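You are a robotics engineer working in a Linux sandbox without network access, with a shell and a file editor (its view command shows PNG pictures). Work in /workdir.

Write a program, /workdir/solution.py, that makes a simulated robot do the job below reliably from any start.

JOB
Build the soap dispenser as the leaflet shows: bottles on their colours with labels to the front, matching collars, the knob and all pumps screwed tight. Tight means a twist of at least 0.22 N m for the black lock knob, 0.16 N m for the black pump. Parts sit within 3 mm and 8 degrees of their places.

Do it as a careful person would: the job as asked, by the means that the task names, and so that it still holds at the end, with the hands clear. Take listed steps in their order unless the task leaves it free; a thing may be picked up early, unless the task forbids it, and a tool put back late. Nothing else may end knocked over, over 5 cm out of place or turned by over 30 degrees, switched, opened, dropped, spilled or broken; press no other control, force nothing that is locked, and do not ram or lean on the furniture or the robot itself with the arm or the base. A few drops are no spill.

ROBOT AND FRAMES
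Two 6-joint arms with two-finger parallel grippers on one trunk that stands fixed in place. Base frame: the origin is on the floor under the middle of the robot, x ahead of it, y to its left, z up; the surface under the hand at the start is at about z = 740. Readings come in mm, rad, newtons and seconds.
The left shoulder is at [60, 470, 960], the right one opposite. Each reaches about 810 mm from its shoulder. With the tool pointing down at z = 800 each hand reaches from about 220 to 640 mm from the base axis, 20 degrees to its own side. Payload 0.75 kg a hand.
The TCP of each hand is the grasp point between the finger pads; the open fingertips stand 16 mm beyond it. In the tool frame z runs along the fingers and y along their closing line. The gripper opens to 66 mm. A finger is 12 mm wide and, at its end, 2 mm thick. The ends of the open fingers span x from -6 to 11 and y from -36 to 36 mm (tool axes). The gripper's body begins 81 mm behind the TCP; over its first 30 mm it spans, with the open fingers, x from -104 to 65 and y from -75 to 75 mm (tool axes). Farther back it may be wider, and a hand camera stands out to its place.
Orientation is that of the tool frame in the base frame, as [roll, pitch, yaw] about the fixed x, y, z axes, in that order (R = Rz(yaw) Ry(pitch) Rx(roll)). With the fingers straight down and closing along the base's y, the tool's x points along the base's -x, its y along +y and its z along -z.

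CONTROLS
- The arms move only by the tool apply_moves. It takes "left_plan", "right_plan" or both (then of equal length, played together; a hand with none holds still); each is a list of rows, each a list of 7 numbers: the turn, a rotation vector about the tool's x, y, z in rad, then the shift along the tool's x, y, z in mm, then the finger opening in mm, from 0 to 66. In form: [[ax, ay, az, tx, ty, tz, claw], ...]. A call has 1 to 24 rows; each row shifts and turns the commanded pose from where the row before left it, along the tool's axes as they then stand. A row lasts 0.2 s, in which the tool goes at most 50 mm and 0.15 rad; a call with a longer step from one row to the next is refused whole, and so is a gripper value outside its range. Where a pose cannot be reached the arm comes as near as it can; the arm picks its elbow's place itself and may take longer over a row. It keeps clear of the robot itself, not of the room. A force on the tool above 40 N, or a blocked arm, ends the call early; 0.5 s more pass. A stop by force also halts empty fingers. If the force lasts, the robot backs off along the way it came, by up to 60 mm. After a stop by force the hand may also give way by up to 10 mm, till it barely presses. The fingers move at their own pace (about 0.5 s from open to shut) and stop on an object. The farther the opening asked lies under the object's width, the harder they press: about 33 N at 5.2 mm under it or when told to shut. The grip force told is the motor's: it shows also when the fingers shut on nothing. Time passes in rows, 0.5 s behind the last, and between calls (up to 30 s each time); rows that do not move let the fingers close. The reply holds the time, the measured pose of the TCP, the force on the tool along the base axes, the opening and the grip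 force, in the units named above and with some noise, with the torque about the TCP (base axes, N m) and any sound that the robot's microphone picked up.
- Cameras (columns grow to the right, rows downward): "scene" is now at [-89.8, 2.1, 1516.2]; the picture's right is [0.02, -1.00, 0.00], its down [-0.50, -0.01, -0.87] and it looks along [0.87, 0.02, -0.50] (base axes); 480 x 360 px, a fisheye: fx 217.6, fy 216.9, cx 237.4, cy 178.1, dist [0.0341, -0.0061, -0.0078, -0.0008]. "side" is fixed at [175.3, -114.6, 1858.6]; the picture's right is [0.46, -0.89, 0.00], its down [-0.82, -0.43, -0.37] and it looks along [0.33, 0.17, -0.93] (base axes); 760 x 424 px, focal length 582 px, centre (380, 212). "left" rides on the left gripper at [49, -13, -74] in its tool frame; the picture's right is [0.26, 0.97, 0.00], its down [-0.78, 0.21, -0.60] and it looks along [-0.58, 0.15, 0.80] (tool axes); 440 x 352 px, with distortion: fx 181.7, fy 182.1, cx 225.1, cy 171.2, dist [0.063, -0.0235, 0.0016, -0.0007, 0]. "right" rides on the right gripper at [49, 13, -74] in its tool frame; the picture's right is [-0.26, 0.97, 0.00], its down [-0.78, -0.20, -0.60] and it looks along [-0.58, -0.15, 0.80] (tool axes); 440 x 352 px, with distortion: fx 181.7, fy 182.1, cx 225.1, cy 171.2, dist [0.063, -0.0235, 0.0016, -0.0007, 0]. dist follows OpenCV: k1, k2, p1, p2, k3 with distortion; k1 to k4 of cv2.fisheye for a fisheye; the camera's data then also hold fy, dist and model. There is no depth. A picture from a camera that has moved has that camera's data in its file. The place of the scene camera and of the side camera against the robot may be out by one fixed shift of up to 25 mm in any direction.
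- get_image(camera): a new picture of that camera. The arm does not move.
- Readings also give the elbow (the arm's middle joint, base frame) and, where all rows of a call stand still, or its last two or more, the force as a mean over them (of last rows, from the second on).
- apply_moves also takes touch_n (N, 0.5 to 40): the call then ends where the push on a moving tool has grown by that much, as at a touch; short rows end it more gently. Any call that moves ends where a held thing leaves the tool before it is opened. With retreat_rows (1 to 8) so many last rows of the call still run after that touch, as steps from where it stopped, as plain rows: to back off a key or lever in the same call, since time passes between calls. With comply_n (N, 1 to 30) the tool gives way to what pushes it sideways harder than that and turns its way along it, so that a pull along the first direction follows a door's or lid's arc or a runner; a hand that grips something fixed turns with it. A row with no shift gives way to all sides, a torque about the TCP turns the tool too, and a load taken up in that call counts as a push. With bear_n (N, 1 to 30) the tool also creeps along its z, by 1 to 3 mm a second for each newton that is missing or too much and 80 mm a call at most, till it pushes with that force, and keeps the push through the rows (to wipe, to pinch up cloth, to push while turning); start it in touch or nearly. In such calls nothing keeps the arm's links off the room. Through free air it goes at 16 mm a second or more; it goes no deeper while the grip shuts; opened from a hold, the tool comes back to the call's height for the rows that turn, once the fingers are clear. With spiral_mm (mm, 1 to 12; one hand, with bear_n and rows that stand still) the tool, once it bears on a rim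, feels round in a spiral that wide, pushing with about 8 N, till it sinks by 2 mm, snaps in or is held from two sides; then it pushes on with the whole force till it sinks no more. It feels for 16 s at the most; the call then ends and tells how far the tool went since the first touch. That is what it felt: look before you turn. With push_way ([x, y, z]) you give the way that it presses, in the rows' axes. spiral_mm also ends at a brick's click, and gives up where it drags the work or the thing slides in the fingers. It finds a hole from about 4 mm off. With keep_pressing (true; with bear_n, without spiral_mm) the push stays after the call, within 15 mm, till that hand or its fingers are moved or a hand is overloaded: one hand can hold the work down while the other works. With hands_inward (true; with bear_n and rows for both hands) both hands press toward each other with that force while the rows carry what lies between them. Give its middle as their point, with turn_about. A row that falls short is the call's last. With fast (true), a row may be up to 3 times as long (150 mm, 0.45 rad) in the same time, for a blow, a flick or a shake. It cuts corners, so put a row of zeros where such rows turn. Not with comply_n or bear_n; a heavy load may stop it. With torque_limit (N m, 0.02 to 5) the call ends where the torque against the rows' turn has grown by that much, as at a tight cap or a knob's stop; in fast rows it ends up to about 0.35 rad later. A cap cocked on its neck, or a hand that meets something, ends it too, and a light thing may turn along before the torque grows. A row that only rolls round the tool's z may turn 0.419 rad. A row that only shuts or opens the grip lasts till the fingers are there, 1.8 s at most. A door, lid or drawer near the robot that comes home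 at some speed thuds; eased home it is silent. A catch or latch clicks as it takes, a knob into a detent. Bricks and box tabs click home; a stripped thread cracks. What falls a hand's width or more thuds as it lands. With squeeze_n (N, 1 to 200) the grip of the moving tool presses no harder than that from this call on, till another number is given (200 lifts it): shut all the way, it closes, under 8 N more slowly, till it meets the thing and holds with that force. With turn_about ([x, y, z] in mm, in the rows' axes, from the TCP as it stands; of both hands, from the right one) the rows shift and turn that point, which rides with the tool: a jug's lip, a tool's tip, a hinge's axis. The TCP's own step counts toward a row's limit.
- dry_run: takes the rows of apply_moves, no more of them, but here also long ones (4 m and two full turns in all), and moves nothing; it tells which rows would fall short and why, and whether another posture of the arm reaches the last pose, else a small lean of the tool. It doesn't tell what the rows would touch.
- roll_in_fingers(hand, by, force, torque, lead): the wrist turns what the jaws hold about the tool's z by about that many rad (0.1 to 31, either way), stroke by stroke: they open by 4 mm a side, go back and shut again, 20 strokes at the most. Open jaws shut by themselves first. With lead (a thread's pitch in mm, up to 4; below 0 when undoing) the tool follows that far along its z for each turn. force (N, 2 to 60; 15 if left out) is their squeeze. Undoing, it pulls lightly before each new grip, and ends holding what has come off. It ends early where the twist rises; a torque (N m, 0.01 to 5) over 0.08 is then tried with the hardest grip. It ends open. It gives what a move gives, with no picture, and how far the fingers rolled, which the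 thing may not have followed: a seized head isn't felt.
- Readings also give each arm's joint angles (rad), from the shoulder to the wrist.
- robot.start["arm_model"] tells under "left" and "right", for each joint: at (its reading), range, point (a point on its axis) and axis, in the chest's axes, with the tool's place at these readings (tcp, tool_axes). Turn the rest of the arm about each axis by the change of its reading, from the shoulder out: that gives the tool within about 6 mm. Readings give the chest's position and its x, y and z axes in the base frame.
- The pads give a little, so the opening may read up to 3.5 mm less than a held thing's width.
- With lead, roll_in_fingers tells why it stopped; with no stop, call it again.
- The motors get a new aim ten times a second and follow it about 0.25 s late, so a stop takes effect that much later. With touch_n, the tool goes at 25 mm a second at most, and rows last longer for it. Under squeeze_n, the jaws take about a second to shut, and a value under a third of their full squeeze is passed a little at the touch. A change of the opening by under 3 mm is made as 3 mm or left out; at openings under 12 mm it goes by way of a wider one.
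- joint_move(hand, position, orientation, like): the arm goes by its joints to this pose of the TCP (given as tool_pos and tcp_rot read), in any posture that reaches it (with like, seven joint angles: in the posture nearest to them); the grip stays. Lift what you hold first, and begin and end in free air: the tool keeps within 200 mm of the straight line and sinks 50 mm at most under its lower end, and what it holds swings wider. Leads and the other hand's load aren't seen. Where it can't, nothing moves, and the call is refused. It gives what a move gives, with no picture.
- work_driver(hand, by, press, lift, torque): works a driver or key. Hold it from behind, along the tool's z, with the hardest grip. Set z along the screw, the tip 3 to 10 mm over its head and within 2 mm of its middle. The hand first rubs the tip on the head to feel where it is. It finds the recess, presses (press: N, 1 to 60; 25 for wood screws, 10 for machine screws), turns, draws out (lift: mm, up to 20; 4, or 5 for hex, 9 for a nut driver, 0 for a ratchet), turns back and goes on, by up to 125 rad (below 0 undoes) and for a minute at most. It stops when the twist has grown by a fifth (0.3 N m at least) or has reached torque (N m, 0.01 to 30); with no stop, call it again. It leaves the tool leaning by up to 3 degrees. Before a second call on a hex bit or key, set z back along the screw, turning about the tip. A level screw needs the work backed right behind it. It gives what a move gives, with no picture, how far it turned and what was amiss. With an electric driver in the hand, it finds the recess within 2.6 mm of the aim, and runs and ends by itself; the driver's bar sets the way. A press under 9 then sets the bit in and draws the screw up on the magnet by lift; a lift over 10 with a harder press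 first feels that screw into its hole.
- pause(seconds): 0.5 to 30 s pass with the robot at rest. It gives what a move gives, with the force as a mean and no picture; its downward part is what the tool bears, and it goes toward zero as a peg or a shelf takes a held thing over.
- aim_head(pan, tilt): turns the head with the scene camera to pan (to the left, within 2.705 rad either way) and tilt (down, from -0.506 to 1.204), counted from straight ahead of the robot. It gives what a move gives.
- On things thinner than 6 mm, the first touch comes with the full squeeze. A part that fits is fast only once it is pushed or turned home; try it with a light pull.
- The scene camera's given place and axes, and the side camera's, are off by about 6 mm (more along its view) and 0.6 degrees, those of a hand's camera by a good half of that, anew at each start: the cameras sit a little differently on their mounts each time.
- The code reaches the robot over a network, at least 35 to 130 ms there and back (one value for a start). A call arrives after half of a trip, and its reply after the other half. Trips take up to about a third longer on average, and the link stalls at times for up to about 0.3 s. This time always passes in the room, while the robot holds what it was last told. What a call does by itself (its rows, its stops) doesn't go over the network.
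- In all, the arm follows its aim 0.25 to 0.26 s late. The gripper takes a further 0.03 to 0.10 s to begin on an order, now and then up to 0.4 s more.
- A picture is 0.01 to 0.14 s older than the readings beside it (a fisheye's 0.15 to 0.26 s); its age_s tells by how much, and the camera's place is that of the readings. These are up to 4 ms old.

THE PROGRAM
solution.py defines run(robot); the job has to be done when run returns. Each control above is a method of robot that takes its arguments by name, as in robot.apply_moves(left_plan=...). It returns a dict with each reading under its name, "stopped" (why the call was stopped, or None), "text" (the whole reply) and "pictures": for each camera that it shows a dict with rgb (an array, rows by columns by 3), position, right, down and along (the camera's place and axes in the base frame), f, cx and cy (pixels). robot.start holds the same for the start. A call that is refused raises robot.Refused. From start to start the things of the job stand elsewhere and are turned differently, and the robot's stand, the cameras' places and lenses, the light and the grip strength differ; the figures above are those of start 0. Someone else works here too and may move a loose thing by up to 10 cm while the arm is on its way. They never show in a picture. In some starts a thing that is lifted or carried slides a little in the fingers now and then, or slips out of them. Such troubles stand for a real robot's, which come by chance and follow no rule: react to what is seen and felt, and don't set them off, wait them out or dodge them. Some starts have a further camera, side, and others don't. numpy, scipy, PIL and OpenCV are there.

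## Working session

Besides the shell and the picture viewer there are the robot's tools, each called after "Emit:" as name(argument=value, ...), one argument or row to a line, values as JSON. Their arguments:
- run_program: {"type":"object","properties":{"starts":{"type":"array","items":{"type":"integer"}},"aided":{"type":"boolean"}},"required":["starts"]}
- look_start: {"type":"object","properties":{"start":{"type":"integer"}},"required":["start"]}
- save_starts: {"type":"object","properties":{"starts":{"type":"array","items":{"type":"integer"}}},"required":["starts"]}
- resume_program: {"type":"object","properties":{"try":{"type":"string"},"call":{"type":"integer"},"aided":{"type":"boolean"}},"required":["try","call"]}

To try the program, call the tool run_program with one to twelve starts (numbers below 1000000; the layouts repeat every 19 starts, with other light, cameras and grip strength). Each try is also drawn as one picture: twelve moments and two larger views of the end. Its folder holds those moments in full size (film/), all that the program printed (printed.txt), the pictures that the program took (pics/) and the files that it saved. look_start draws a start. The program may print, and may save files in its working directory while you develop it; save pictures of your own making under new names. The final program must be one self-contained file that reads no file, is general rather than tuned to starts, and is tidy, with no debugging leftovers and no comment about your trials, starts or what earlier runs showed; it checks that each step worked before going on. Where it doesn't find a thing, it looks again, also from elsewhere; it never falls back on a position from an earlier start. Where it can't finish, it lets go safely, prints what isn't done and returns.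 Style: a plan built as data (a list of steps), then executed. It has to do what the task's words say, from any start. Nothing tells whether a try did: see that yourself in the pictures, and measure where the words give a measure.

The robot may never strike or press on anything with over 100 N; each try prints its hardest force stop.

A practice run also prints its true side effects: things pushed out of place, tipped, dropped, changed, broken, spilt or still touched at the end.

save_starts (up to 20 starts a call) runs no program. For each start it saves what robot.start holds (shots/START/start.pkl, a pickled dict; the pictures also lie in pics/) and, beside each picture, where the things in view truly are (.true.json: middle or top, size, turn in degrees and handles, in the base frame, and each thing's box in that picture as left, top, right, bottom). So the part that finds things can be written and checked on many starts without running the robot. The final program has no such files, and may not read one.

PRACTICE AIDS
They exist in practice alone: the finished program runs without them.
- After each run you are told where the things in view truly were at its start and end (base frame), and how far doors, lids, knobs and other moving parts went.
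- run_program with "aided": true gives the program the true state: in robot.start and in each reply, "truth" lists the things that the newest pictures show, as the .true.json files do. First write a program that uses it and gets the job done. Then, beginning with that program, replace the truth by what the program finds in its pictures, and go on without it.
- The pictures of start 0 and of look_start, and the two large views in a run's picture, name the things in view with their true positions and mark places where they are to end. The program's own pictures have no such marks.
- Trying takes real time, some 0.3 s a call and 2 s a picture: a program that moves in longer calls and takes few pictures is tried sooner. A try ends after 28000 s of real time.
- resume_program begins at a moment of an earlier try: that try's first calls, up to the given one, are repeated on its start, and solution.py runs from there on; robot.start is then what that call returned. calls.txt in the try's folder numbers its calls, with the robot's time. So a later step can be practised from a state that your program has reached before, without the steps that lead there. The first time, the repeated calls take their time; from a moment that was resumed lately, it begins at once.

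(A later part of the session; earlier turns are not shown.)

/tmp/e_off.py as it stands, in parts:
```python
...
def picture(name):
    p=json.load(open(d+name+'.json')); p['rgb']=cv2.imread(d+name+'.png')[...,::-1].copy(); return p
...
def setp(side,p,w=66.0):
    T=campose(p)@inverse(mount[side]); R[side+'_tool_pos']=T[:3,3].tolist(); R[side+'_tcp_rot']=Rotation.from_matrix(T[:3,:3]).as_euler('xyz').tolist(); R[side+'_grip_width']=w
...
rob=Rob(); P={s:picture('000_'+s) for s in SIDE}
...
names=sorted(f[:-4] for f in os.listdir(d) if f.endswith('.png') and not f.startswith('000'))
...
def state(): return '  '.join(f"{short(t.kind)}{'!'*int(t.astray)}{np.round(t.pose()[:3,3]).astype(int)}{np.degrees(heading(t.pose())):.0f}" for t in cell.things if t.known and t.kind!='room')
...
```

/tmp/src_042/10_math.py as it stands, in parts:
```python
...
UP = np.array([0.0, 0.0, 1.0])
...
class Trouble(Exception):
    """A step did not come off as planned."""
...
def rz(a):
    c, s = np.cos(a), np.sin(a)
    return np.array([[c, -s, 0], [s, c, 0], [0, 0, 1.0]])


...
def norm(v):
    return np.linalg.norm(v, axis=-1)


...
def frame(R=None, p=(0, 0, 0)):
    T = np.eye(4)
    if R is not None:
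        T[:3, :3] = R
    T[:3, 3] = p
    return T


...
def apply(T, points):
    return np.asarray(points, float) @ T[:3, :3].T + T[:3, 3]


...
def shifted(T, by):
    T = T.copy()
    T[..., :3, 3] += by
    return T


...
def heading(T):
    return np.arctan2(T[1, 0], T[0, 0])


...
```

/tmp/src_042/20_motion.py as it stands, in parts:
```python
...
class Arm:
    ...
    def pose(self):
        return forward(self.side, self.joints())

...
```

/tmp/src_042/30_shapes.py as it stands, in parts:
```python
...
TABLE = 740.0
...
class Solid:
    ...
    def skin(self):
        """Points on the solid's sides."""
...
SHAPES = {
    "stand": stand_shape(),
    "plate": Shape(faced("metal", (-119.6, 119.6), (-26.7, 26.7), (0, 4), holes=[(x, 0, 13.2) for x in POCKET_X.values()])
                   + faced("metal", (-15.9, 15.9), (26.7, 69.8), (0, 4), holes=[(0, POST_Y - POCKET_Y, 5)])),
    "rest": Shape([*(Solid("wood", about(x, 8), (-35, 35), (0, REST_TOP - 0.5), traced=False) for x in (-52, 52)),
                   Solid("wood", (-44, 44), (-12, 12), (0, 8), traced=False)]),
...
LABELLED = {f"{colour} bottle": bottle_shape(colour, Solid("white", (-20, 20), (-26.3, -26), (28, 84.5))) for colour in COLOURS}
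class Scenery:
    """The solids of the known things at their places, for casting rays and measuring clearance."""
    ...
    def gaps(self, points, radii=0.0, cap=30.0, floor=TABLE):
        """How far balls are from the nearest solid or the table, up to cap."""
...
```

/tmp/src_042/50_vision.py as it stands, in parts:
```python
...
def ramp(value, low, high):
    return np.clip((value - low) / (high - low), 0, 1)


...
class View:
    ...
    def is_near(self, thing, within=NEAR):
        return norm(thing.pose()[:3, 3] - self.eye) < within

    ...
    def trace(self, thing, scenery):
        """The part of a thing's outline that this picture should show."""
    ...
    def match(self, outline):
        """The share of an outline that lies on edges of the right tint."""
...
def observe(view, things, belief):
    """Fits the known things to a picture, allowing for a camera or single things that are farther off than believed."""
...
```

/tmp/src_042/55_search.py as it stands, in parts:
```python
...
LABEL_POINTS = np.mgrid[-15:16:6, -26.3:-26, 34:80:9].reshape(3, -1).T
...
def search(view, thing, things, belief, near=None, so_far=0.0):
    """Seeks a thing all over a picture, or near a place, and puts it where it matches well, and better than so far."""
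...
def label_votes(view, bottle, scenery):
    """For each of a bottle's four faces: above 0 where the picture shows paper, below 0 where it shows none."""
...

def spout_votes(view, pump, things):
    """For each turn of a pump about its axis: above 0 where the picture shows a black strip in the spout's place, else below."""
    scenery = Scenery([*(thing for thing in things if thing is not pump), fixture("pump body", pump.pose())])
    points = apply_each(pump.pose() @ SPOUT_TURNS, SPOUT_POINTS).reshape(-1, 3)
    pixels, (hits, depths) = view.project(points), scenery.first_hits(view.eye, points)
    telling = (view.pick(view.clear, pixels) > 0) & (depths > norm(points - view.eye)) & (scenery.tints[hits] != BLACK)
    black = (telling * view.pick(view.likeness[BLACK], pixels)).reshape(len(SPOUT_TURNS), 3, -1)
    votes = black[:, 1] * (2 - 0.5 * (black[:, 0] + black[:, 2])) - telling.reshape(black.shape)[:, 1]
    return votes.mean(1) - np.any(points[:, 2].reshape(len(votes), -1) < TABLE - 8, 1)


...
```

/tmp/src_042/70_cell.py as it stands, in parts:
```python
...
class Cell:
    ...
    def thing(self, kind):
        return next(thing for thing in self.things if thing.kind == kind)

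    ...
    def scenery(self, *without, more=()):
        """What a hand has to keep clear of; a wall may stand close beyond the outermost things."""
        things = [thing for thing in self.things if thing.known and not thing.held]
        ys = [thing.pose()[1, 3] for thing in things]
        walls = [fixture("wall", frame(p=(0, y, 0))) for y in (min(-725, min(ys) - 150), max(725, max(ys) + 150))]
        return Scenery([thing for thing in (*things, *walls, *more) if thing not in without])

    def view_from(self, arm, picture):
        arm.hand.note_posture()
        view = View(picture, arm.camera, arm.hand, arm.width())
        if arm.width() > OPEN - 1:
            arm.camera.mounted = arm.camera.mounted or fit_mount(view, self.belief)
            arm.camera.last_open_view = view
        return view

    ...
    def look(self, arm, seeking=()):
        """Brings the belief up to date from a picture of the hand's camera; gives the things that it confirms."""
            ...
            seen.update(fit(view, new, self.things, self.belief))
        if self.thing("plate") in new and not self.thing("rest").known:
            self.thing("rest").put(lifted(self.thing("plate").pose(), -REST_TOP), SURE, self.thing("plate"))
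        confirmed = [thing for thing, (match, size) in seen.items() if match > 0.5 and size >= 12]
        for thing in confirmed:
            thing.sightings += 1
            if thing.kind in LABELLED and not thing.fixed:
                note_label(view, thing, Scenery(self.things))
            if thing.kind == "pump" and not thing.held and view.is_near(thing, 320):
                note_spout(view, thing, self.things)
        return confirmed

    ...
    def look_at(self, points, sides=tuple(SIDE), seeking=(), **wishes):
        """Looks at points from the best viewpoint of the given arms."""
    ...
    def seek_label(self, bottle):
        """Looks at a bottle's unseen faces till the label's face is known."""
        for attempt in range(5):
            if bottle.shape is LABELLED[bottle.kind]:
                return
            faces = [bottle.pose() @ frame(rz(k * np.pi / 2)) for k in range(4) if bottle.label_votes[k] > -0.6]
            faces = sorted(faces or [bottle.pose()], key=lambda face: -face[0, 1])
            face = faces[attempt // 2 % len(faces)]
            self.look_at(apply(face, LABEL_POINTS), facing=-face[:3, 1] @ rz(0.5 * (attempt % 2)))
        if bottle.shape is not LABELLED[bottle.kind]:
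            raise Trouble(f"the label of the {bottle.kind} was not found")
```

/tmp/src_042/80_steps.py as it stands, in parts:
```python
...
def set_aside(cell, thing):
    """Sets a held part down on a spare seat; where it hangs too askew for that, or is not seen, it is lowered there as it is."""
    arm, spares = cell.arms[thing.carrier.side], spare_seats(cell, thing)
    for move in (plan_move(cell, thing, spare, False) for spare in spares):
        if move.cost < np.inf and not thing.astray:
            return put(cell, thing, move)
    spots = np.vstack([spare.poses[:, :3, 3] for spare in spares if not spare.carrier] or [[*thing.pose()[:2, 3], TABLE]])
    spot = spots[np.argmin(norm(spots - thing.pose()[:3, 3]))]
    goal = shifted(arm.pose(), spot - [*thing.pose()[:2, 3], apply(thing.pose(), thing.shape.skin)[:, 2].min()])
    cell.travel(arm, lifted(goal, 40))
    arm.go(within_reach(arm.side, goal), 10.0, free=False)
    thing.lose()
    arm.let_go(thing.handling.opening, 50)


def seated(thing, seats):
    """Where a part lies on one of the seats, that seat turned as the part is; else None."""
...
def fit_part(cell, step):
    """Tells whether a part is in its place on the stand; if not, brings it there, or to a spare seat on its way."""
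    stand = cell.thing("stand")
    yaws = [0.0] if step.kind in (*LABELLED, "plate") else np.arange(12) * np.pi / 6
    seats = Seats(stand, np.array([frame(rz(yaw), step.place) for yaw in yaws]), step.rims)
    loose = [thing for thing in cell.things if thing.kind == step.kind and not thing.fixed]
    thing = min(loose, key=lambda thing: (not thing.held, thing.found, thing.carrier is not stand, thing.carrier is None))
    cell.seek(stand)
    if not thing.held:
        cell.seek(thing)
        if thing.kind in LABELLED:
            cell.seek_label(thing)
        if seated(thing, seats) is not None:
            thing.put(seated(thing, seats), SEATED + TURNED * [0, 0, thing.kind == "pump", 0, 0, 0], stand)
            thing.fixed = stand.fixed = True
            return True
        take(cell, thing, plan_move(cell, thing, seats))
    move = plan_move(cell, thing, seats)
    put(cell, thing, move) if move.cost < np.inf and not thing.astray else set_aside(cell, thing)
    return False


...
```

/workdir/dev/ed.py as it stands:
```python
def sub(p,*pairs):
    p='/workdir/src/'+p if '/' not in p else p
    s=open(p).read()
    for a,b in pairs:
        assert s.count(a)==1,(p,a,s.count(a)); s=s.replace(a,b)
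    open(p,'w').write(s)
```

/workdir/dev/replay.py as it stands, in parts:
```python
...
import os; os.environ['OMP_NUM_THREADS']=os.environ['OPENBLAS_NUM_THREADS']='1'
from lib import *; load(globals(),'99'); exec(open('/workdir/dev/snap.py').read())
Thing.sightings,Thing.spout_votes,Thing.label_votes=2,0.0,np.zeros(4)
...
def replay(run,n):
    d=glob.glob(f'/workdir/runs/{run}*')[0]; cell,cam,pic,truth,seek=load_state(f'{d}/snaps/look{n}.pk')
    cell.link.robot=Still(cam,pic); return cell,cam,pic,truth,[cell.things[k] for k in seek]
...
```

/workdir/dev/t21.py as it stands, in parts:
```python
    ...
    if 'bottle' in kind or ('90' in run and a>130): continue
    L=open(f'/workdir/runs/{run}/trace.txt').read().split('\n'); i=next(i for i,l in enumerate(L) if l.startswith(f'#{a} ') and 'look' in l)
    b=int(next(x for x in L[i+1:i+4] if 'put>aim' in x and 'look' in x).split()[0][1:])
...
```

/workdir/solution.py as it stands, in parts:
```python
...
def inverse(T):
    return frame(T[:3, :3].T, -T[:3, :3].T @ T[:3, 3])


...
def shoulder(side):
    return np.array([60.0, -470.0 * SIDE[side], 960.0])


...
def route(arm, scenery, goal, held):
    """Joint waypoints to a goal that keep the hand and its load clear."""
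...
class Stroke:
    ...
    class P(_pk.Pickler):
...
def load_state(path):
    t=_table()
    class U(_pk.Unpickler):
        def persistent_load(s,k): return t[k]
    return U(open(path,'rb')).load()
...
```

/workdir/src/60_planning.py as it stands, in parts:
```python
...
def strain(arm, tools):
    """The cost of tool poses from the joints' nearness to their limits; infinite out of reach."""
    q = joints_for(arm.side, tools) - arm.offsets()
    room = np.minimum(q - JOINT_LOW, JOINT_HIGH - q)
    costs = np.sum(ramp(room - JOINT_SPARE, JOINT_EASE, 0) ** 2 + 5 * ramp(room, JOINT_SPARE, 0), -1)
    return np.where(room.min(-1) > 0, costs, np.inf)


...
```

```bash
cd /workdir; sed -n 130,153p src/50_vision.py; sed -n 227,234p src/50_vision.py; sed -n 115,121p src/30_shapes.py; grep -n "def shifted" -A6 src/10_math.py; cut -c1-140 runs/042_start416/printed.txt | uniq -c | head -12
cat > /tmp/e_tab.py <<'E'
import sys; sys.path.insert(0,'/workdir/dev')
from replay import *
import re
def support(view,plate,things):
    o=view.trace(plate,Scenery([*things,plate])); return (view.match(o) if len(o) else 0),len(o)
for run in sys.argv[1:]:
    out=[]
    lines=[l for l in open(f'/workdir/runs/{run}/trace.txt') if ' look ' in l and re.search(r'(?<!\^)plat \d',l)]
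    stop=[int(l.split()[0][1:]) for l in open(f'/workdir/runs/{run}/trace.txt') if 'STEP 4' in l]
    for l in lines:
        n=int(l.split()[0][1:]); m=re.search(r'plat ([\d.]+)/(\d+)',l)
        if stop and n>stop[0] or float(m[1])<=0.5 or 'NEW' in l and 'plat' in l.split('NEW')[1].split('  ')[0][:30]: continue
        cell,cam,pic,truth,seek=replay(run,n); p=cell.thing('plate')
        if not p.found or p.held: continue
        view=cell.view_from(cell.arms[cam],pic); seen=observe(view,cell.things,cell.belief)
        others=[t for t in cell.things if t is not p]; tw=copy.copy(p); tw.rest=p.rest@frame(rz(np.pi))
        (a,na),(b,nb)=support(view,p,others),support(view,tw,others)
        out.append(f"{n}:{a:.2f}/{na}|{b:.2f}/{nb}={(2*a-1)*na-(2*b-1)*nb:.0f}")
    print(run,' '.join(out),flush=True)
E
(timeout 100 python3 /tmp/e_tab.py 044_start401 044_start403 037_start304 037_start305 037_start307 037_start309 037_start322 > /tmp/t1.txt 2>&1 & timeout 100 python3 /tmp/e_tab.py 037_start306 037_start308 037_start312 037_start313 037_start316 037_start318 037_start321 > /tmp/t2.txt 2>&1; wait); cat /tmp/t1.txt /tmp/t2.txt
```

```text
    def bare_outline(self, thing, pose, spacing):
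        """A thing's outline, spacing pixels apart, as if nothing hid it; and the solid of each sample."""
        points, tangents, outward, owner = thing.shape.outline(apply(inverse(pose), self.eye))
        outline = Outline(thing, points, tangents, outward, thing.shape.tints[owner], np.ones(len(points)))
        chosen = np.diff(np.cumsum(self.image_of(outline, pose)[3]) // spacing, prepend=-1) > 0
        return outline.only(chosen), owner[chosen]

    def trace(self, thing, scenery):
        """The part of a thing's outline that this picture should show."""
        pose = thing.pose()
        outline, owner = self.bare_outline(thing, pose, 2.0)
        points, pixels, normals, _, scale = self.image_of(outline, pose)
        shown = np.all([self.pick(self.clear, pixels + k * normals) > 0 for k in (-1.5, 1.5)], 0)
        shown &= (points - self.eye) @ self.pose[:3, 2] > 25
        outline, owner, points, step = outline.only(shown), owner[shown], points[shown], np.maximum(1.2, 1.5 / scale[shown])
        outward = outline.outward @ pose[:3, :3].T
        depth = np.minimum(step, np.array([solid.half.min() for solid in thing.shape.solids])[owner])
        beside = np.r_[points - depth[:, None] * outward, points + step[:, None] * outward]
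        inside, outside = scenery.first_hits(self.eye, beside)[0].reshape(2, -1)
        ranks, tints = np.array([ORDER[solid.tint] for solid in scenery.solids] + [ORDER[None]]), scenery.tints
        own = ranks[inside] < ranks[outside]
        outline.tints, outline.signs = np.where(own, tints[inside], tints[outside]), np.where(own, 1, -1)
        return outline.only((inside == scenery.first[thing] + owner) & (ranks[inside] != ranks[outside]))

    def match(self, outline):
        """The share of an outline that lies on edges of the right tint."""
        _, pixels, normals, _, scale = self.image_of(outline, outline.thing.place()[0])
        found, plain = self.edges_near(outline, pixels, normals, 2.5)
        tinted = ramp(self.agreement(outline.tints, outline.signs, pixels,
                                     np.maximum(1.5, 1.5 * scale)[:, None] * normals), 0.02, 0.2)
        return np.average(plain * tinted * (np.abs(found) < 1.2 + 0.5 * scale), weights=TELLING[outline.tints])

SHAPES = {
    "stand": stand_shape(),
    "plate": Shape(faced("metal", (-119.6, 119.6), (-26.7, 26.7), (0, 4), holes=[(x, 0, 13.2) for x in POCKET_X.values()])
                   + faced("metal", (-15.9, 15.9), (26.7, 69.8), (0, 4), holes=[(0, POST_Y - POCKET_Y, 5)])),
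    "rest": Shape([*(Solid("wood", about(x, 8), (-35, 35), (0, REST_TOP - 0.5), traced=False) for x in (-52, 52)),
                   Solid("wood", (-44, 44), (-12, 12), (0, 8), traced=False)]),
    "knob": Shape([rod("black", 14, (0, 18.2), bevel=2.2)]),
92:def shifted(T, by):
93-    T = T.copy()
94-    T[..., :3, 3] += by
95-    return T
96-
97-
98-def lifted(T, by):
      1 While trying to stand the blue bottle on its colour: the blue bottle has shifted in the fingers.
      1 While trying to screw the lock knob tight: the fingers did not get round the knob.
      5 While trying to screw the pump of the green bottle tight: the fingers did not get round the pump.
      5 While trying to screw the pump of the green bottle tight: the pump does not get tight.
      1 Giving up: it was not possible to screw the pump of the green bottle tight. Not done: screw the pump of the green bottle tight; set a pump i
044_start401 23:0.90/35|0.87/28=7 101:0.88/214|0.74/165=84 103:0.89/143|0.63/103=83 158:0.75/104|0.52/145=44
044_start403 14:1.00/30|1.00/31=-1 17:0.57/93|0.58/74=2 21:0.79/113|0.74/89=23 23:1.00/25|0.00/0=25 36:0.62/56|0.62/56=0 39:0.68/56|0.70/56=-2 43:0.65/91|0.70/87=-8 129:0.87/185|0.77/124=70 131:0.86/143|0.71/71=73 154:0.81/119|0.58/167=47
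037_start304 14:0.71/163|0.69/138=17 17:0.54/121|0.43/121=26 19:0.97/101|0.98/79=18 21:0.87/194|0.69/192=73 23:0.88/243|0.67/284=88 32:0.87/169|0.69/151=69 34:0.83/55|1.00/7=29 36:0.95/56|0.97/27=25 50:0.85/54|0.47/86=43 52:0.88/72|0.54/106=45 56:0.86/189|0.68/212=60 87:1.00/17|1.00/17=0 95:0.98/24|0.98/24=0 106:0.69/82|0.66/59=13 112:0.68/75|0.57/93=14 150:0.92/181|0.59/168=122 152:0.89/150|0.47/128=124 166:0.83/170|0.58/155=88 168:0.75/208|0.58/169=78 170:0.89/141|0.67/85=81 191:0.78/125|0.59/122=48
037_start305 12:1.00/56|1.00/6=50 14:0.76/161|0.42/168=111 21:0.83/181|0.65/183=64 23:0.86/122|0.81/122=12 27:0.55/128|0.48/125=18 33:0.56/123|0.44/120=27 35:0.89/90|0.86/51=34 37:0.87/83|0.83/41=35 41:0.85/154|0.78/119=43 44:0.87/153|0.77/96=61 46:0.95/83|0.77/25=61 51:0.89/121|0.76/64=62 54:0.94/26|0.94/26=-0 56:0.96/13|0.96/13=-0 60:0.91/8|0.91/8=-0 64:0.73/41|0.74/42=-1 78:0.51/11|0.51/11=0 89:0.74/69|0.65/50=18 94:0.74/108|0.59/130=28 100:0.52/37|0.39/55=14 112:0.54/13|0.54/13=0 117:0.66/82|0.54/89=19 136:0.83/179|0.51/159=117 138:0.87/147|0.41/122=129 160:0.66/92|0.46/123=39
037_start307 14:0.90/111|0.65/117=53 21:0.85/180|0.65/179=74 23:0.82/97|0.77/73=24 41:0.84/28|0.84/28=0 47:0.86/35|0.86/36=-1 49:0.93/149|0.85/103=55 51:0.90/166|0.84/115=57 55:0.90/211|0.84/160=62 58:1.00/21|1.00/13=8 69:0.82/77|0.86/64=3 71:0.87/87|0.84/64=20 83:0.85/99|0.82/67=26 87:0.77/137|0.69/112=33 90:0.59/194|0.51/189=33 92:0.57/172|0.46/158=38 97:0.60/174|0.43/169=58 120:0.60/198|0.46/200=58 122:0.63/89|0.50/59=23 129:0.56/165|0.49/133=22 131:0.76/51|0.76/51=0 133:0.76/53|0.76/53=0 139:0.74/53|0.74/53=0 143:0.82/80|0.82/80=0 146:0.85/255|0.81/198=59 148:0.75/169|0.62/104=58 174:0.76/146|0.68/103=39
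037_start309 14:0.86/106|0.70/117=31 21:0.84/172|0.68/171=55 23:0.86/261|0.69/255=91 35:0.51/23|0.00/0=1 37:0.53/67|0.44/74=13 39:0.58/57|0.61/57=-3 43:0.60/142|0.50/144=28 92:1.00/13|1.00/13=0 94:0.59/27|0.59/27=0 105:0.85/147|0.69/90=68 107:0.86/134|0.70/78=65 113:0.93/96|0.69/39=69 117:0.83/174|0.71/120=65 120:0.79/254|0.77/198=39 122:0.83/142|0.84/77=42 142:0.67/159|0.64/119=20
037_start322 14:0.77/183|0.75/156=21 19:0.95/60|0.94/44=15 21:0.86/193|0.70/191=64 23:0.90/109|0.65/155=40 27:0.62/126|0.48/126=35 34:0.99/86|0.99/86=0 36:1.00/84|1.00/84=0 40:0.99/86|0.99/86=-0 43:0.99/14|0.99/14=0 52:0.85/165|0.54/167=101 54:0.78/162|0.56/165=70 57:0.82/156|0.50/157=99 67:0.78/147|0.47/142=91 71:0.89/167|0.56/170=109 131:0.67/66|0.58/42=16 158:0.91/213|0.67/200=106 160:0.85/144|0.42/125=119 175:0.93/202|0.66/187=114 177:0.78/228|0.61/201=83 179:0.81/143|0.55/110=78 203:0.75/117|0.64/104=28
037_start306 12:1.00/9|0.00/0=9 14:0.89/187|0.78/143=68 17:0.55/56|0.45/50=10 21:0.82/115|0.79/100=15 23:0.91/159|0.84/115=51 26:0.81/109|0.97/57=13 28:0.81/207|0.77/166=41 109:0.92/203|0.75/154=95 111:0.87/143|0.57/105=91 139:0.78/93|0.52/130=47
037_start308 21:0.84/90|0.79/72=19 23:0.92/147|0.81/99=62 29:0.53/16|0.54/15=-0 31:0.55/21|0.61/18=-2 135:0.86/199|0.78/138=66 137:0.79/145|0.58/68=73 162:0.69/116|0.43/165=66
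037_start312 14:0.96/119|0.88/113=24 21:0.56/115|0.53/110=9 23:0.78/197|0.66/157=59 32:0.79/43|0.80/44=-1 37:0.86/98|0.64/48=57 44:0.84/104|0.56/52=65 84:0.56/122|0.44/142=31 86:0.58/94|0.62/109=-11 90:0.54/186|0.48/184=24 112:0.67/200|0.54/160=57 114:0.83/190|0.70/133=73 124:0.87/166|0.74/110=72 128:0.84/201|0.65/167=87 131:0.92/198|0.73/169=88 133:0.86/143|0.48/125=110 157:0.80/96|0.53/141=49
037_start313 14:0.83/139|0.75/127=26 17:0.49/23|0.00/0=-0 21:0.77/147|0.69/131=30 23:0.81/180|0.80/137=30 42:0.84/10|0.84/10=0 114:0.82/193|0.67/166=65 117:0.76/190|0.60/162=68 129:0.66/153|0.51/152=45 133:0.82/192|0.71/168=51 136:0.78/222|0.63/174=81 138:0.87/142|0.65/100=74 158:0.83/118|0.62/138=46
037_start316 14:0.71/164|0.54/173=57 17:0.71/138|0.66/104=24 19:0.98/116|0.97/69=47 21:0.90/177|0.73/164=65 23:0.86/248|0.64/268=103 32:0.83/171|0.70/165=45 121:0.72/292|0.72/248=16 123:0.58/173|0.54/115=18 158:0.74/102|0.64/119=16 161:1.00/182|1.00/179=3 163:0.18/73|0.17/78=4 165:0.98/49|0.97/32=17 170:0.80/37|0.63/21=17 172:0.87/42|0.83/26=14 174:1.00/39|1.00/26=13 179:0.97/40|0.92/26=16 181:1.00/40|1.00/25=15 183:1.00/40|1.00/25=15 188:0.96/31|0.92/16=15 190:1.00/71|1.00/44=27 192:0.69/43|0.60/25=11 206:0.84/81|0.79/62=18 208:0.99/41|1.00/29=11 210:0.63/22|0.00/22=28 212:0.96/70|0.89/35=37 217:0.67/49|0.73/31=2 221:0.71/53|0.82/36=-0 226:0.78/53|0.71/34=15 228:0.87/159|0.87/154=3 230:0.75/55|0.66/50=11 235:1.00/24|0.00/0=24 237:0.84/28|0.00/0=19 239:0.80/24|0.00/0=15
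037_start318 15:0.72/120|0.69/91=20 24:0.85/239|0.66/263=84 42:0.60/144|0.37/174=73 45:0.70/142|0.43/172=83 49:0.85/151|0.49/174=110 52:1.00/16|1.00/16=0 61:1.00/17|0.00/0=17 72:0.97/29|0.89/9=20 75:0.62/39|0.00/0=9 107:0.68/59|0.57/44=15 109:0.58/36|0.31/22=14 114:0.85/37|0.29/8=29 118:0.80/111|0.67/68=43 122:0.73/251|0.75/197=17 124:0.57/151|0.48/90=25 206:0.52/164|0.48/147=11
037_start321 14:0.72/198|0.59/196=55 17:0.58/115|0.44/115=32 19:1.00/13|1.00/13=0 21:0.88/196|0.70/193=74 23:0.86/127|0.58/173=65 25:0.70/138|0.55/91=46 27:0.78/76|0.63/27=35 32:0.73/47|0.72/42=4 58:0.79/69|0.75/23=28 97:0.86/80|0.62/111=31 99:0.75/75|0.60/92=19 103:0.88/79|0.87/79=2 113:0.94/80|0.93/72=8 115:0.93/65|0.91/55=10 123:0.91/57|0.89/43=14 127:0.92/94|0.91/82=12 130:0.63/231|0.50/227=58 132:0.70/197|0.65/184=23 155:0.70/148|0.65/145=14
```

```bash
cd /workdir/dev; python3 - <<'E'
from ed import sub
sub('55_search.py',('''def spout_votes(view, pump, things):''','''def note_tab(view, plate, things):
    """Turns the plate end for end where that explains clearly more of the picture, as its tab may have been hidden so far."""
    def support(thing):
        outline = view.trace(thing, Scenery([*(other for other in things if other is not plate), thing]))
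        return len(outline) and (2 * view.match(outline) - 1) * len(outline)

    twin = copy.copy(plate)
    twin.rest = plate.rest @ frame(rz(np.pi))
    if support(twin) > max(support(plate), 0) + 25:
        plate.rest = twin.rest


def spout_votes(view, pump, things):'''))
sub('70_cell.py',('''            if thing.kind == "pump" and not thing.held and view.is_near(thing, 320):''','''            if thing.kind == "plate" and not thing.carrier:
                note_tab(view, thing, self.things)
            if thing.kind == "pump" and not thing.held and view.is_near(thing, 320):'''),
('''            raise Trouble(f"the label of the {bottle.kind} was not found")
''','''            raise Trouble(f"the label of the {bottle.kind} was not found")

    def check_label(self, bottle):
        """Looks afresh at the face that should bear the label; if it is bare, the label's face is unknown again."""
        bottle.label_votes[0] = 0.0
        self.look_at(apply(bottle.pose(), LABEL_POINTS), facing=-bottle.pose()[:3, 1])
        if bottle.label_votes[0] < -0.6:
            bottle.shape = SHAPES[bottle.kind]
'''))
sub('80_steps.py',('''        if thing.kind in LABELLED:
            cell.seek_label(thing)
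''','''        if thing.kind in LABELLED:
            if seated(thing, seats) is not None:
                cell.check_label(thing)
            cell.seek_label(thing)
'''),
('''    spot = spots[np.argmin(norm(spots - thing.pose()[:3, 3]))]
    goal = shifted(arm.pose(), spot - [*thing.pose()[:2, 3], apply(thing.pose(), thing.shape.skin)[:, 2].min()])
''','''    spots[:, 2] = TABLE
    shifts = spots - [*thing.pose()[:2, 3], apply(thing.pose(), thing.shape.skin)[:, 2].min()]
    goals = np.array([shifted(arm.pose(), shift) for shift in shifts])
    room = cell.scenery(thing).gaps(spots + 8 * UP, cap=150, floor=0)  # the part may topple when it is let go
    goal = goals[np.argmin(norm(shifts) / 200 + 4 * ramp(room, 150, 50) + np.minimum(strain(arm, goals), 9))]
'''))
E
cd ..; git diff --stat 2>/dev/null | tail -1; sed -n '/^def set_aside/,/^def seated/p' src/80_steps.py; sed -n '/def gaps/,/^$/p' src/30_shapes.py
cat > /tmp/e_off2.py <<'E'
exec(open('/tmp/e_off.py').read().split("for k,name in enumerate")[0])
cell=load_state(f'/tmp/off{S}.pk'); cell.link.robot=rob; cell.link.readings=rob.start
def pl(): t=cell.thing('plate'); return f"{'!'*int(t.astray)}{np.round(t.pose()[:3,3])} {np.degrees(heading(t.pose())):.0f} "+str({k:(round(v[0],2),v[1]) for k,v in [('p',keep['seen'].get(t,(0,0)))]})
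for t in cell.things:
    if 'bottle' in t.kind: t.known=False
for name in names[9:-26]:
    side=name[4:]; rob.pic=picture(name); setp(side,rob.pic,66.0 if name in names[-31:] else 50.0); cell.look(cell.arms[side]); print(name,pl(),flush=True)
print(state())
E
(timeout 100 python3 /tmp/e_off2.py 401 > /tmp/o401.txt 2>&1 & timeout 100 python3 /tmp/e_off2.py 403 > /tmp/o403.txt 2>&1; wait); cat /tmp/o401.txt /tmp/o403.txt | sed 's/\[ */[/g; s/  */ /g; s/np.float64//'
```

```text
def set_aside(cell, thing):
    """Sets a held part down on a spare seat; where it hangs too askew for that, or is not seen, it is lowered there as it is."""
    arm, spares = cell.arms[thing.carrier.side], spare_seats(cell, thing)
    for move in (plan_move(cell, thing, spare, False) for spare in spares):
        if move.cost < np.inf and not thing.astray:
            return put(cell, thing, move)
    spots = np.vstack([spare.poses[:, :3, 3] for spare in spares if not spare.carrier] or [[*thing.pose()[:2, 3], TABLE]])
    spots[:, 2] = TABLE
    shifts = spots - [*thing.pose()[:2, 3], apply(thing.pose(), thing.shape.skin)[:, 2].min()]
    goals = np.array([shifted(arm.pose(), shift) for shift in shifts])
    room = cell.scenery(thing).gaps(spots + 8 * UP, cap=150, floor=0)  # the part may topple when it is let go
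    goal = goals[np.argmin(norm(shifts) / 200 + 4 * ramp(room, 150, 50) + np.minimum(strain(arm, goals), 9))]
    cell.travel(arm, lifted(goal, 40))
    arm.go(within_reach(arm.side, goal), 10.0, free=False)
    thing.lose()
    arm.let_go(thing.handling.opening, 50)


def seated(thing, seats):
    def gaps(self, points, radii=0.0, cap=30.0, floor=TABLE):
        """How far balls are from the nearest solid or the table, up to cap."""
        radii = np.broadcast_to(radii, points.shape[:-1]).ravel()
        flat = points.reshape(-1, 3)
        gaps = np.minimum(flat[:, 2] - floor - radii, cap)
        low, high = (flat - radii[:, None]).min(0), (flat + radii[:, None]).max(0)
        extent = np.einsum("kij,kj->ki", np.abs(self.frames[:, :3, :3]), self.half) + cap
        centres = self.frames[:, :3, 3]
        for k in np.flatnonzero(np.all((centres - extent < high) & (centres + extent > low), 1) & (self.half.min(1) > 0.5)):
            near = np.flatnonzero(flat[:, 2] - radii < centres[k, 2] + extent[k, 2])
            beyond = np.abs((flat[near] - centres[k]) @ self.frames[k, :3, :3])
            if self.is_rod[k]:
                beyond[:, 0], beyond[:, 1] = np.hypot(beyond[:, 0], beyond[:, 1]), -1e3
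            beyond -= self.half[k]
            gaps[near] = np.minimum(gaps[near], norm(np.maximum(beyond, 0)) + np.minimum(beyond.max(1), 0) - radii[near])
        return gaps.reshape(points.shape[:-1])
036_right [219. -217. 754.] -87 {'p': (0, 0)}
038_right [219. -217. 754.] -87 {'p': (0, 0)}
046_right [219. -217. 754.] -87 {'p': (0, 0)}
048_right [219. -217. 754.] -87 {'p': (0, 0)}
051_right [218. -218. 754.] -87 {'p': (0, 0)}
054_right [218. -218. 754.] -87 {'p': (0, 0)}
063_right [218. -218. 754.] -87 {'p': (0, 0)}
068_right [218. -218. 754.] -87 {'p': (0, 0)}
070_right [218. -217. 754.] -87 {'p': (0, 0)}
072_right [218. -217. 754.] -87 {'p': (0, 0)}
079_right [218. -217. 754.] -87 {'p': (0, 0)}
082_right [218. -217. 754.] -87 {'p': (0, 0)}
084_right [218. -217. 754.] -87 {'p': (0, 0)}
090_right [218. -217. 754.] -87 {'p': (0, 0)}
095_right [218. -217. 754.] -87 {'p': (0, 0)}
099_left [218. -217. 754.] -87 {'p': (0, 0)}
101_left [218. -217. 754.] -87 {'p': (0, 0)}
105_left [218. -217. 754.] -87 {'p': (0, 0)}
108_left [218. -217. 754.] -87 {'p': (0, 0)}
110_left [218. -217. 754.] -87 {'p': (0, 0)}
121_left [218. -217. 754.] -87 {'p': (0, 0)}
125_left [218. -217. 754.] -87 {'p': (0, 0)}
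129_right [218. -217. 754.] -87 {'p': ((0.83), 255)}
131_right [218. -218. 754.] -87 {'p': ((0.85), 257)}
134_right [218. -217. 754.] -87 {'p': ((0.85), 299)}
139_right [218. -217. 754.] -87 {'p': ((0.84), 260)}
rest[218 -217 740]-87 leaf[662 -112 740]-84 rack[422 -500 740]76 stan![484 -75 740]-5 plat[218 -217 754]-87 orco[214 11 740]0 grco[236 172 740]1 blco[286 13 741]2 pump[421 -499 848]-109 pump[404 -569 848]-90 pump[438 -430 848]-112 knob[321 -476 740]-0
034_right [194. -10. 754.] 92 {'p': (0, 0)}
038_left [194. -10. 754.] 92 {'p': ((0.45), 119)}
041_left [194. -10. 754.] 92 {'p': ((0.57), 131)}
046_left [194. -10. 754.] 92 {'p': ((0.52), 122)}
049_left [194. -10. 754.] 92 {'p': (0, 0)}
052_left [194. -10. 754.] 92 {'p': (0, 0)}
057_left [194. -10. 754.] 92 {'p': (0, 0)}
059_left [194. -10. 754.] 92 {'p': (0, 0)}
061_left [194. -10. 754.] 92 {'p': (0, 0)}
068_left [194. -10. 754.] 92 {'p': (0, 0)}
071_left [194. -10. 754.] 92 {'p': (0, 0)}
073_left [194. -10. 754.] 92 {'p': (0, 0)}
076_left [194. -10. 754.] 92 {'p': (0, 0)}
086_left [194. -10. 754.] 92 {'p': (0, 0)}
091_left [194. -10. 754.] 92 {'p': (0, 0)}
093_left [194. -10. 754.] 92 {'p': (0, 0)}
095_left [194. -10. 754.] 92 {'p': (0, 0)}
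100_left [194. -10. 754.] 92 {'p': (0, 0)}
102_left [194. -10. 754.] 92 {'p': (0, 0)}
105_left [194. -10. 754.] -88 {'p': ((0.84), 81)}
108_left [194. -10. 754.] -88 {'p': (0, 0)}
117_left [194. -10. 754.] -88 {'p': (0, 0)}
121_left [194. -10. 754.] -88 {'p': (0, 0)}
124_left [194. -10. 754.] -88 {'p': (0, 0)}
126_left [194. -10. 754.] -88 {'p': (0, 0)}
128_left [194. -10. 754.] -88 {'p': (0, 0)}
133_left [194. -10. 754.] -88 {'p': (0, 0)}
135_left [194. -10. 754.] -88 {'p': (0, 0)}
137_left [194. -10. 754.] -88 {'p': (0, 0)}
139_left [194. -10. 754.] -88 {'p': (0, 0)}
148_left [194. -10. 754.] -88 {'p': (0, 0)}
152_left [194. -10. 754.] -88 {'p': (0, 0)}
155_left [194. -10. 754.] -88 {'p': ((0.9), 161)}
157_left [194. -9. 754.] -88 {'p': ((0.92), 183)}
159_left [194. -9. 754.] -88 {'p': ((0.89), 156)}
165_left [194. -9. 754.] -88 {'p': ((0.9), 165)}
rest[194 -9 740]-88 leaf[625 -80 740]-87 rack[421 -350 740]90 stan![410 -19 739]-85 plat[194 -9 754]-88 orco[238 296 740]0 grco[383 306 740]-0 blco[279 220 741]1 pump[420 -421 848]-77 pump[421 -278 848]-100 pump[420 -350 848]-85 knob[302 -202 740]6
```

```bash
cd /workdir; cat > /tmp/e_off3.py <<'E'
exec(open('/tmp/e_off.py').read().split("for k,name in enumerate")[0])
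cell=load_state(f'/tmp/off{S}.pk'); cell.link.robot=rob; cell.link.readings=rob.start
t=cell.thing('plate'); P0=t.pose()
mids=[apply(P,t.shape.skin[::7]).mean(0) for P in (P0,P0@frame(rz(np.pi)))]
print('heading',np.degrees(heading(P0)).round(),'middle as is',mids[0].round(),'flipped',mids[1].round())
for name in names[-9:]:
    side=name[4:]; setp(side,picture(name)); T=cell.arms[side].pose()
    c=[apply(T,(-s*b,0,b)) for b in (130,170) for s in (0,0.6)]; c=min(c,key=lambda p:norm(p-mids[0])); print(name,c.round())
E
python3 /tmp/e_off3.py 401; python3 /tmp/e_off3.py 403; (cat src/*.py > /tmp/clean.py; awk 'length>130' /tmp/clean.py | head); cat dev/allfake.sh; timeout 120 bash dev/allfake.sh "[1,4,9,12]"
```

```text
heading -87.0 middle as is [ 225. -212.  756.] flipped [ 213. -223.  756.]
199_right [ 339. -308.  906.]
201_right [ 339. -308.  906.]
203_right [ 339. -308.  906.]
209_right [ 339. -308.  906.]
211_right [ 339. -308.  906.]
213_right [ 339. -308.  906.]
218_right [ 339. -308.  906.]
221_right [ 339. -308.  906.]
223_right [ 339. -308.  906.]
heading 92.0 middle as is [187. -16. 756.] flipped [200.  -5. 756.]
225_left [382. 199. 845.]
227_left [382. 199. 845.]
229_left [382. 199. 845.]
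234_left [382. 199. 845.]
237_left [382. 199. 845.]
239_left [382. 199. 845.]
244_left [382. 199. 845.]
246_left [382. 199. 845.]
249_left [382. 199. 845.]
cd /workdir/dev; timeout 400 python3 fake.py "${1:-list(range(19))}[::2]" > /tmp/a.txt 2>&1 & timeout 400 python3 fake.py "${1:-list(range(19))}[1::2]" > /tmp/b.txt 2>&1; wait; cat /tmp/a.txt /tmp/b.txt | grep -a -v "is built" | uniq -c | sed 's/Not done.*//; s/^ *1 //' | cut -c1-420
1 (4.6) orbo:L4.0/0.0* orbo:R0.7/0.0 grbo:R3.0/0.6 blbo:L4.1/0.0* blbo:L0.9/0.6 pl:R0.1/0.1 kn:R0.4/0.2 [R lean 0.00 span 5.6] [R lean 0.00 span 5.6] orco:R1.3/0.5 grco:L4.3/0.2* grco:R0.7/0.0 blco:R0.5/0.2 pu:R0.5/0.3 [R lean 0.07 span 5.6] pu:R0.1/0.0 [R lean 0.00 span 5.6] pu:R2.5/-1.0h1 [R lean 0.00 span 5.6] | t 671 calls 361 pics 133 plan 4.2s
9 (3.1) orbo:L1.5/0.8 grbo:L3.3/0.6 blbo:L0.1/0.0 pl:R0.9/0.2 kn:R0.2/0.2 [R lean 0.00 span 5.6] [R lean 0.00 span 5.6] orco:L4.4/0.2* orco:R0.7/0.0 grco:L1.5/0.5 blco:L0.3/0.0 pu:R1.3/0.5 [L lean 0.00 span 5.6] pu:R1.0/0.3 [R lean 0.00 span 5.6] pu:R6.8/-1.9h2* pu:R1.0/0.9h1 [R lean 0.00 span 5.6] | t 665 calls 352 pics 127 plan 4.0s
4 blbo:L3.9/0.0* blbo:L0.7/0.6 grbo:L0.2/0.2 orbo:L0.1/0.0 pl:R6.4/-0.1h1 kn:R0.4/0.4 [R lean 0.07 span 5.4] [R lean 0.07 span 5.4] blco:L1.6/0.5 grco:L0.4/0.2 orco:L0.6/-0.3 pu:R1.2/0.5 [L lean 0.00 span 5.6] pu:R1.0/0.3 [R lean 0.00 span 5.6] pu:R0.0/0.0 [R lean 0.00 span 5.6] | t 611 calls 334 pics 121 plan 2.0s
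12 (2.2) blbo:L2.4/0.8 grbo:L0.7/0.6 orbo:L0.2/0.2 pl:R2.3/0.5 kn:R0.6/0.5 [R lean 0.36 span 0.4] [R lean 0.36 span 1.2] blco:L4.6/0.2* blco:R0.8/0.0 grco:L2.2/0.4 orco:L0.4/0.2 pu:R1.8/0.7 [L lean 0.07 span 5.6] pu:R1.2/0.5 [R lean 0.21 span 5.6] pu:R1.3/-1.0h1 [R lean 0.00 span 5.6] | t 759 calls 528 pics 150 plan 3.6s
```

```bash
cd /workdir; sed -i 's/cell.link.readings=rob.start/cell.link.readings=R/' /tmp/e_off3.py; python3 /tmp/e_off3.py 401; python3 /tmp/e_off3.py 403
```

```text
heading -87.0 middle as is [ 225. -212.  756.] flipped [ 213. -223.  756.]
199_right [ 212. -221.  754.]
201_right [ 213. -220.  759.]
203_right [ 207. -225.  755.]
209_right [ 211. -224.  755.]
211_right [ 213. -219.  758.]
213_right [ 210. -224.  755.]
218_right [ 211. -222.  755.]
221_right [ 213. -220.  757.]
223_right [ 210. -223.  755.]
heading 92.0 middle as is [187. -16. 756.] flipped [200.  -5. 756.]
225_left [187. -18. 758.]
227_left [184. -10. 756.]
229_left [185. -12. 755.]
234_left [186. -19. 759.]
237_left [184. -11. 756.]
239_left [185. -13. 755.]
244_left [185. -18. 760.]
246_left [186. -11. 754.]
249_left [184. -14. 757.]
```

```bash
cd /workdir/dev; python3 - <<'E'
from ed import sub
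sub('80_steps.py',('''    spots[:, 2] = TABLE
''',''))
E
cd ..; cat > /tmp/e_aside.py <<'E'
import sys; sys.path.insert(0,'/workdir/dev')
from replay import *
import re
for run,tag in (('037_start309','^pump'),('037_start313','^pump'),('037_start309','^plat'),('037_start309','^blbo'),('037_start309','^orco')):
    n=[int(l.split()[0][1:]) for l in open(f'/workdir/runs/{run}/trace.txt') if tag in l and 'put' in l][0]
    cell,cam,pic,truth,seek=replay(run,n); t=next(t for t in cell.things if t.held); arm=cell.arms[cam]; t.astray=True
    off=inverse(arm.pose())@t.pose(); G=[]
    cell.travel=lambda a,g:G.append(len(route(a,cell.scenery(),g,t))); arm.go=lambda g,*a,**k:G.append(g); arm.let_go=lambda *a:None
    set_aside(cell,t); P=G[1]@off
    print(run,t.kind,'from',t.pose()[:3,3].round(),'to',P[:3,3].round(),'bottom',apply(P,t.shape.skin)[:,2].min().round(),'room',cell.scenery(t).gaps(np.array([[*P[:2,3],TABLE+15]]),cap=200,floor=0).round(),'strain',strain(arm,G[1]).round(1))
E
python3 /tmp/e_aside.py; cat src/*.py > solution.py; python3 -c "exec(open('solution.py').read())" && echo built; awk 'length>130' solution.py | head; rm -rf /tmp/src_045; cp -r src /tmp/src_045
```

```text
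037_start309 pump from [448.  42. 986.] to [300. 120. 850.] bottom 756.0 room [117.] strain 0.0
037_start313 pump from [421.  42. 981.] to [ 620. -320.  850.] bottom 756.0 room [109.] strain 0.0
037_start309 plate from [434. -44. 890.] to [284. -58. 756.] bottom 754.0 room [11.] strain 0.0
037_start309 blue bottle from [ 414. -130.  790.] to [580. 300. 740.] bottom 740.0 room [111.] strain 0.5
037_start309 orange collar from [446.  42. 891.] to [480. 240. 740.] bottom 740.0 room [157.] strain 0.0
built
```

```bash
cd /workdir/dev; python3 - <<'E'
from ed import sub
sub('80_steps.py',('''    goal = goals[np.argmin(norm(shifts) / 200 + 4 * ramp(room, 150, 50) + np.minimum(strain(arm, goals), 9))]
''','''    remote = ramp(norm((spots - shoulder(arm.side))[:, :2]), 450, 600)
    goal = goals[np.argmin(norm(shifts) / 200 + 4 * ramp(room, 150, 50) + 2 * remote + np.minimum(strain(arm, goals), 9))]
'''))
E
cd ..; python3 /tmp/e_aside.py; cat src/*.py > solution.py; python3 -c "exec(open('solution.py').read())" && echo built; awk 'length>130' solution.py | head; rm -rf /tmp/src_045; cp -r src /tmp/src_045
```

```text
037_start309 pump from [448.  42. 986.] to [ 380. -320.  850.] bottom 756.0 room [148.] strain 0.5
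037_start313 pump from [421.  42. 981.] to [ 300. -240.  850.] bottom 756.0 room [100.] strain 1.1
037_start309 plate from [434. -44. 890.] to [244. -61. 756.] bottom 754.0 room [11.] strain 0.0
037_start309 blue bottle from [ 414. -130.  790.] to [580. 300. 740.] bottom 740.0 room [111.] strain 0.5
037_start309 orange collar from [446.  42. 891.] to [440. 240. 740.] bottom 740.0 room [150.] strain 0.1
built
```

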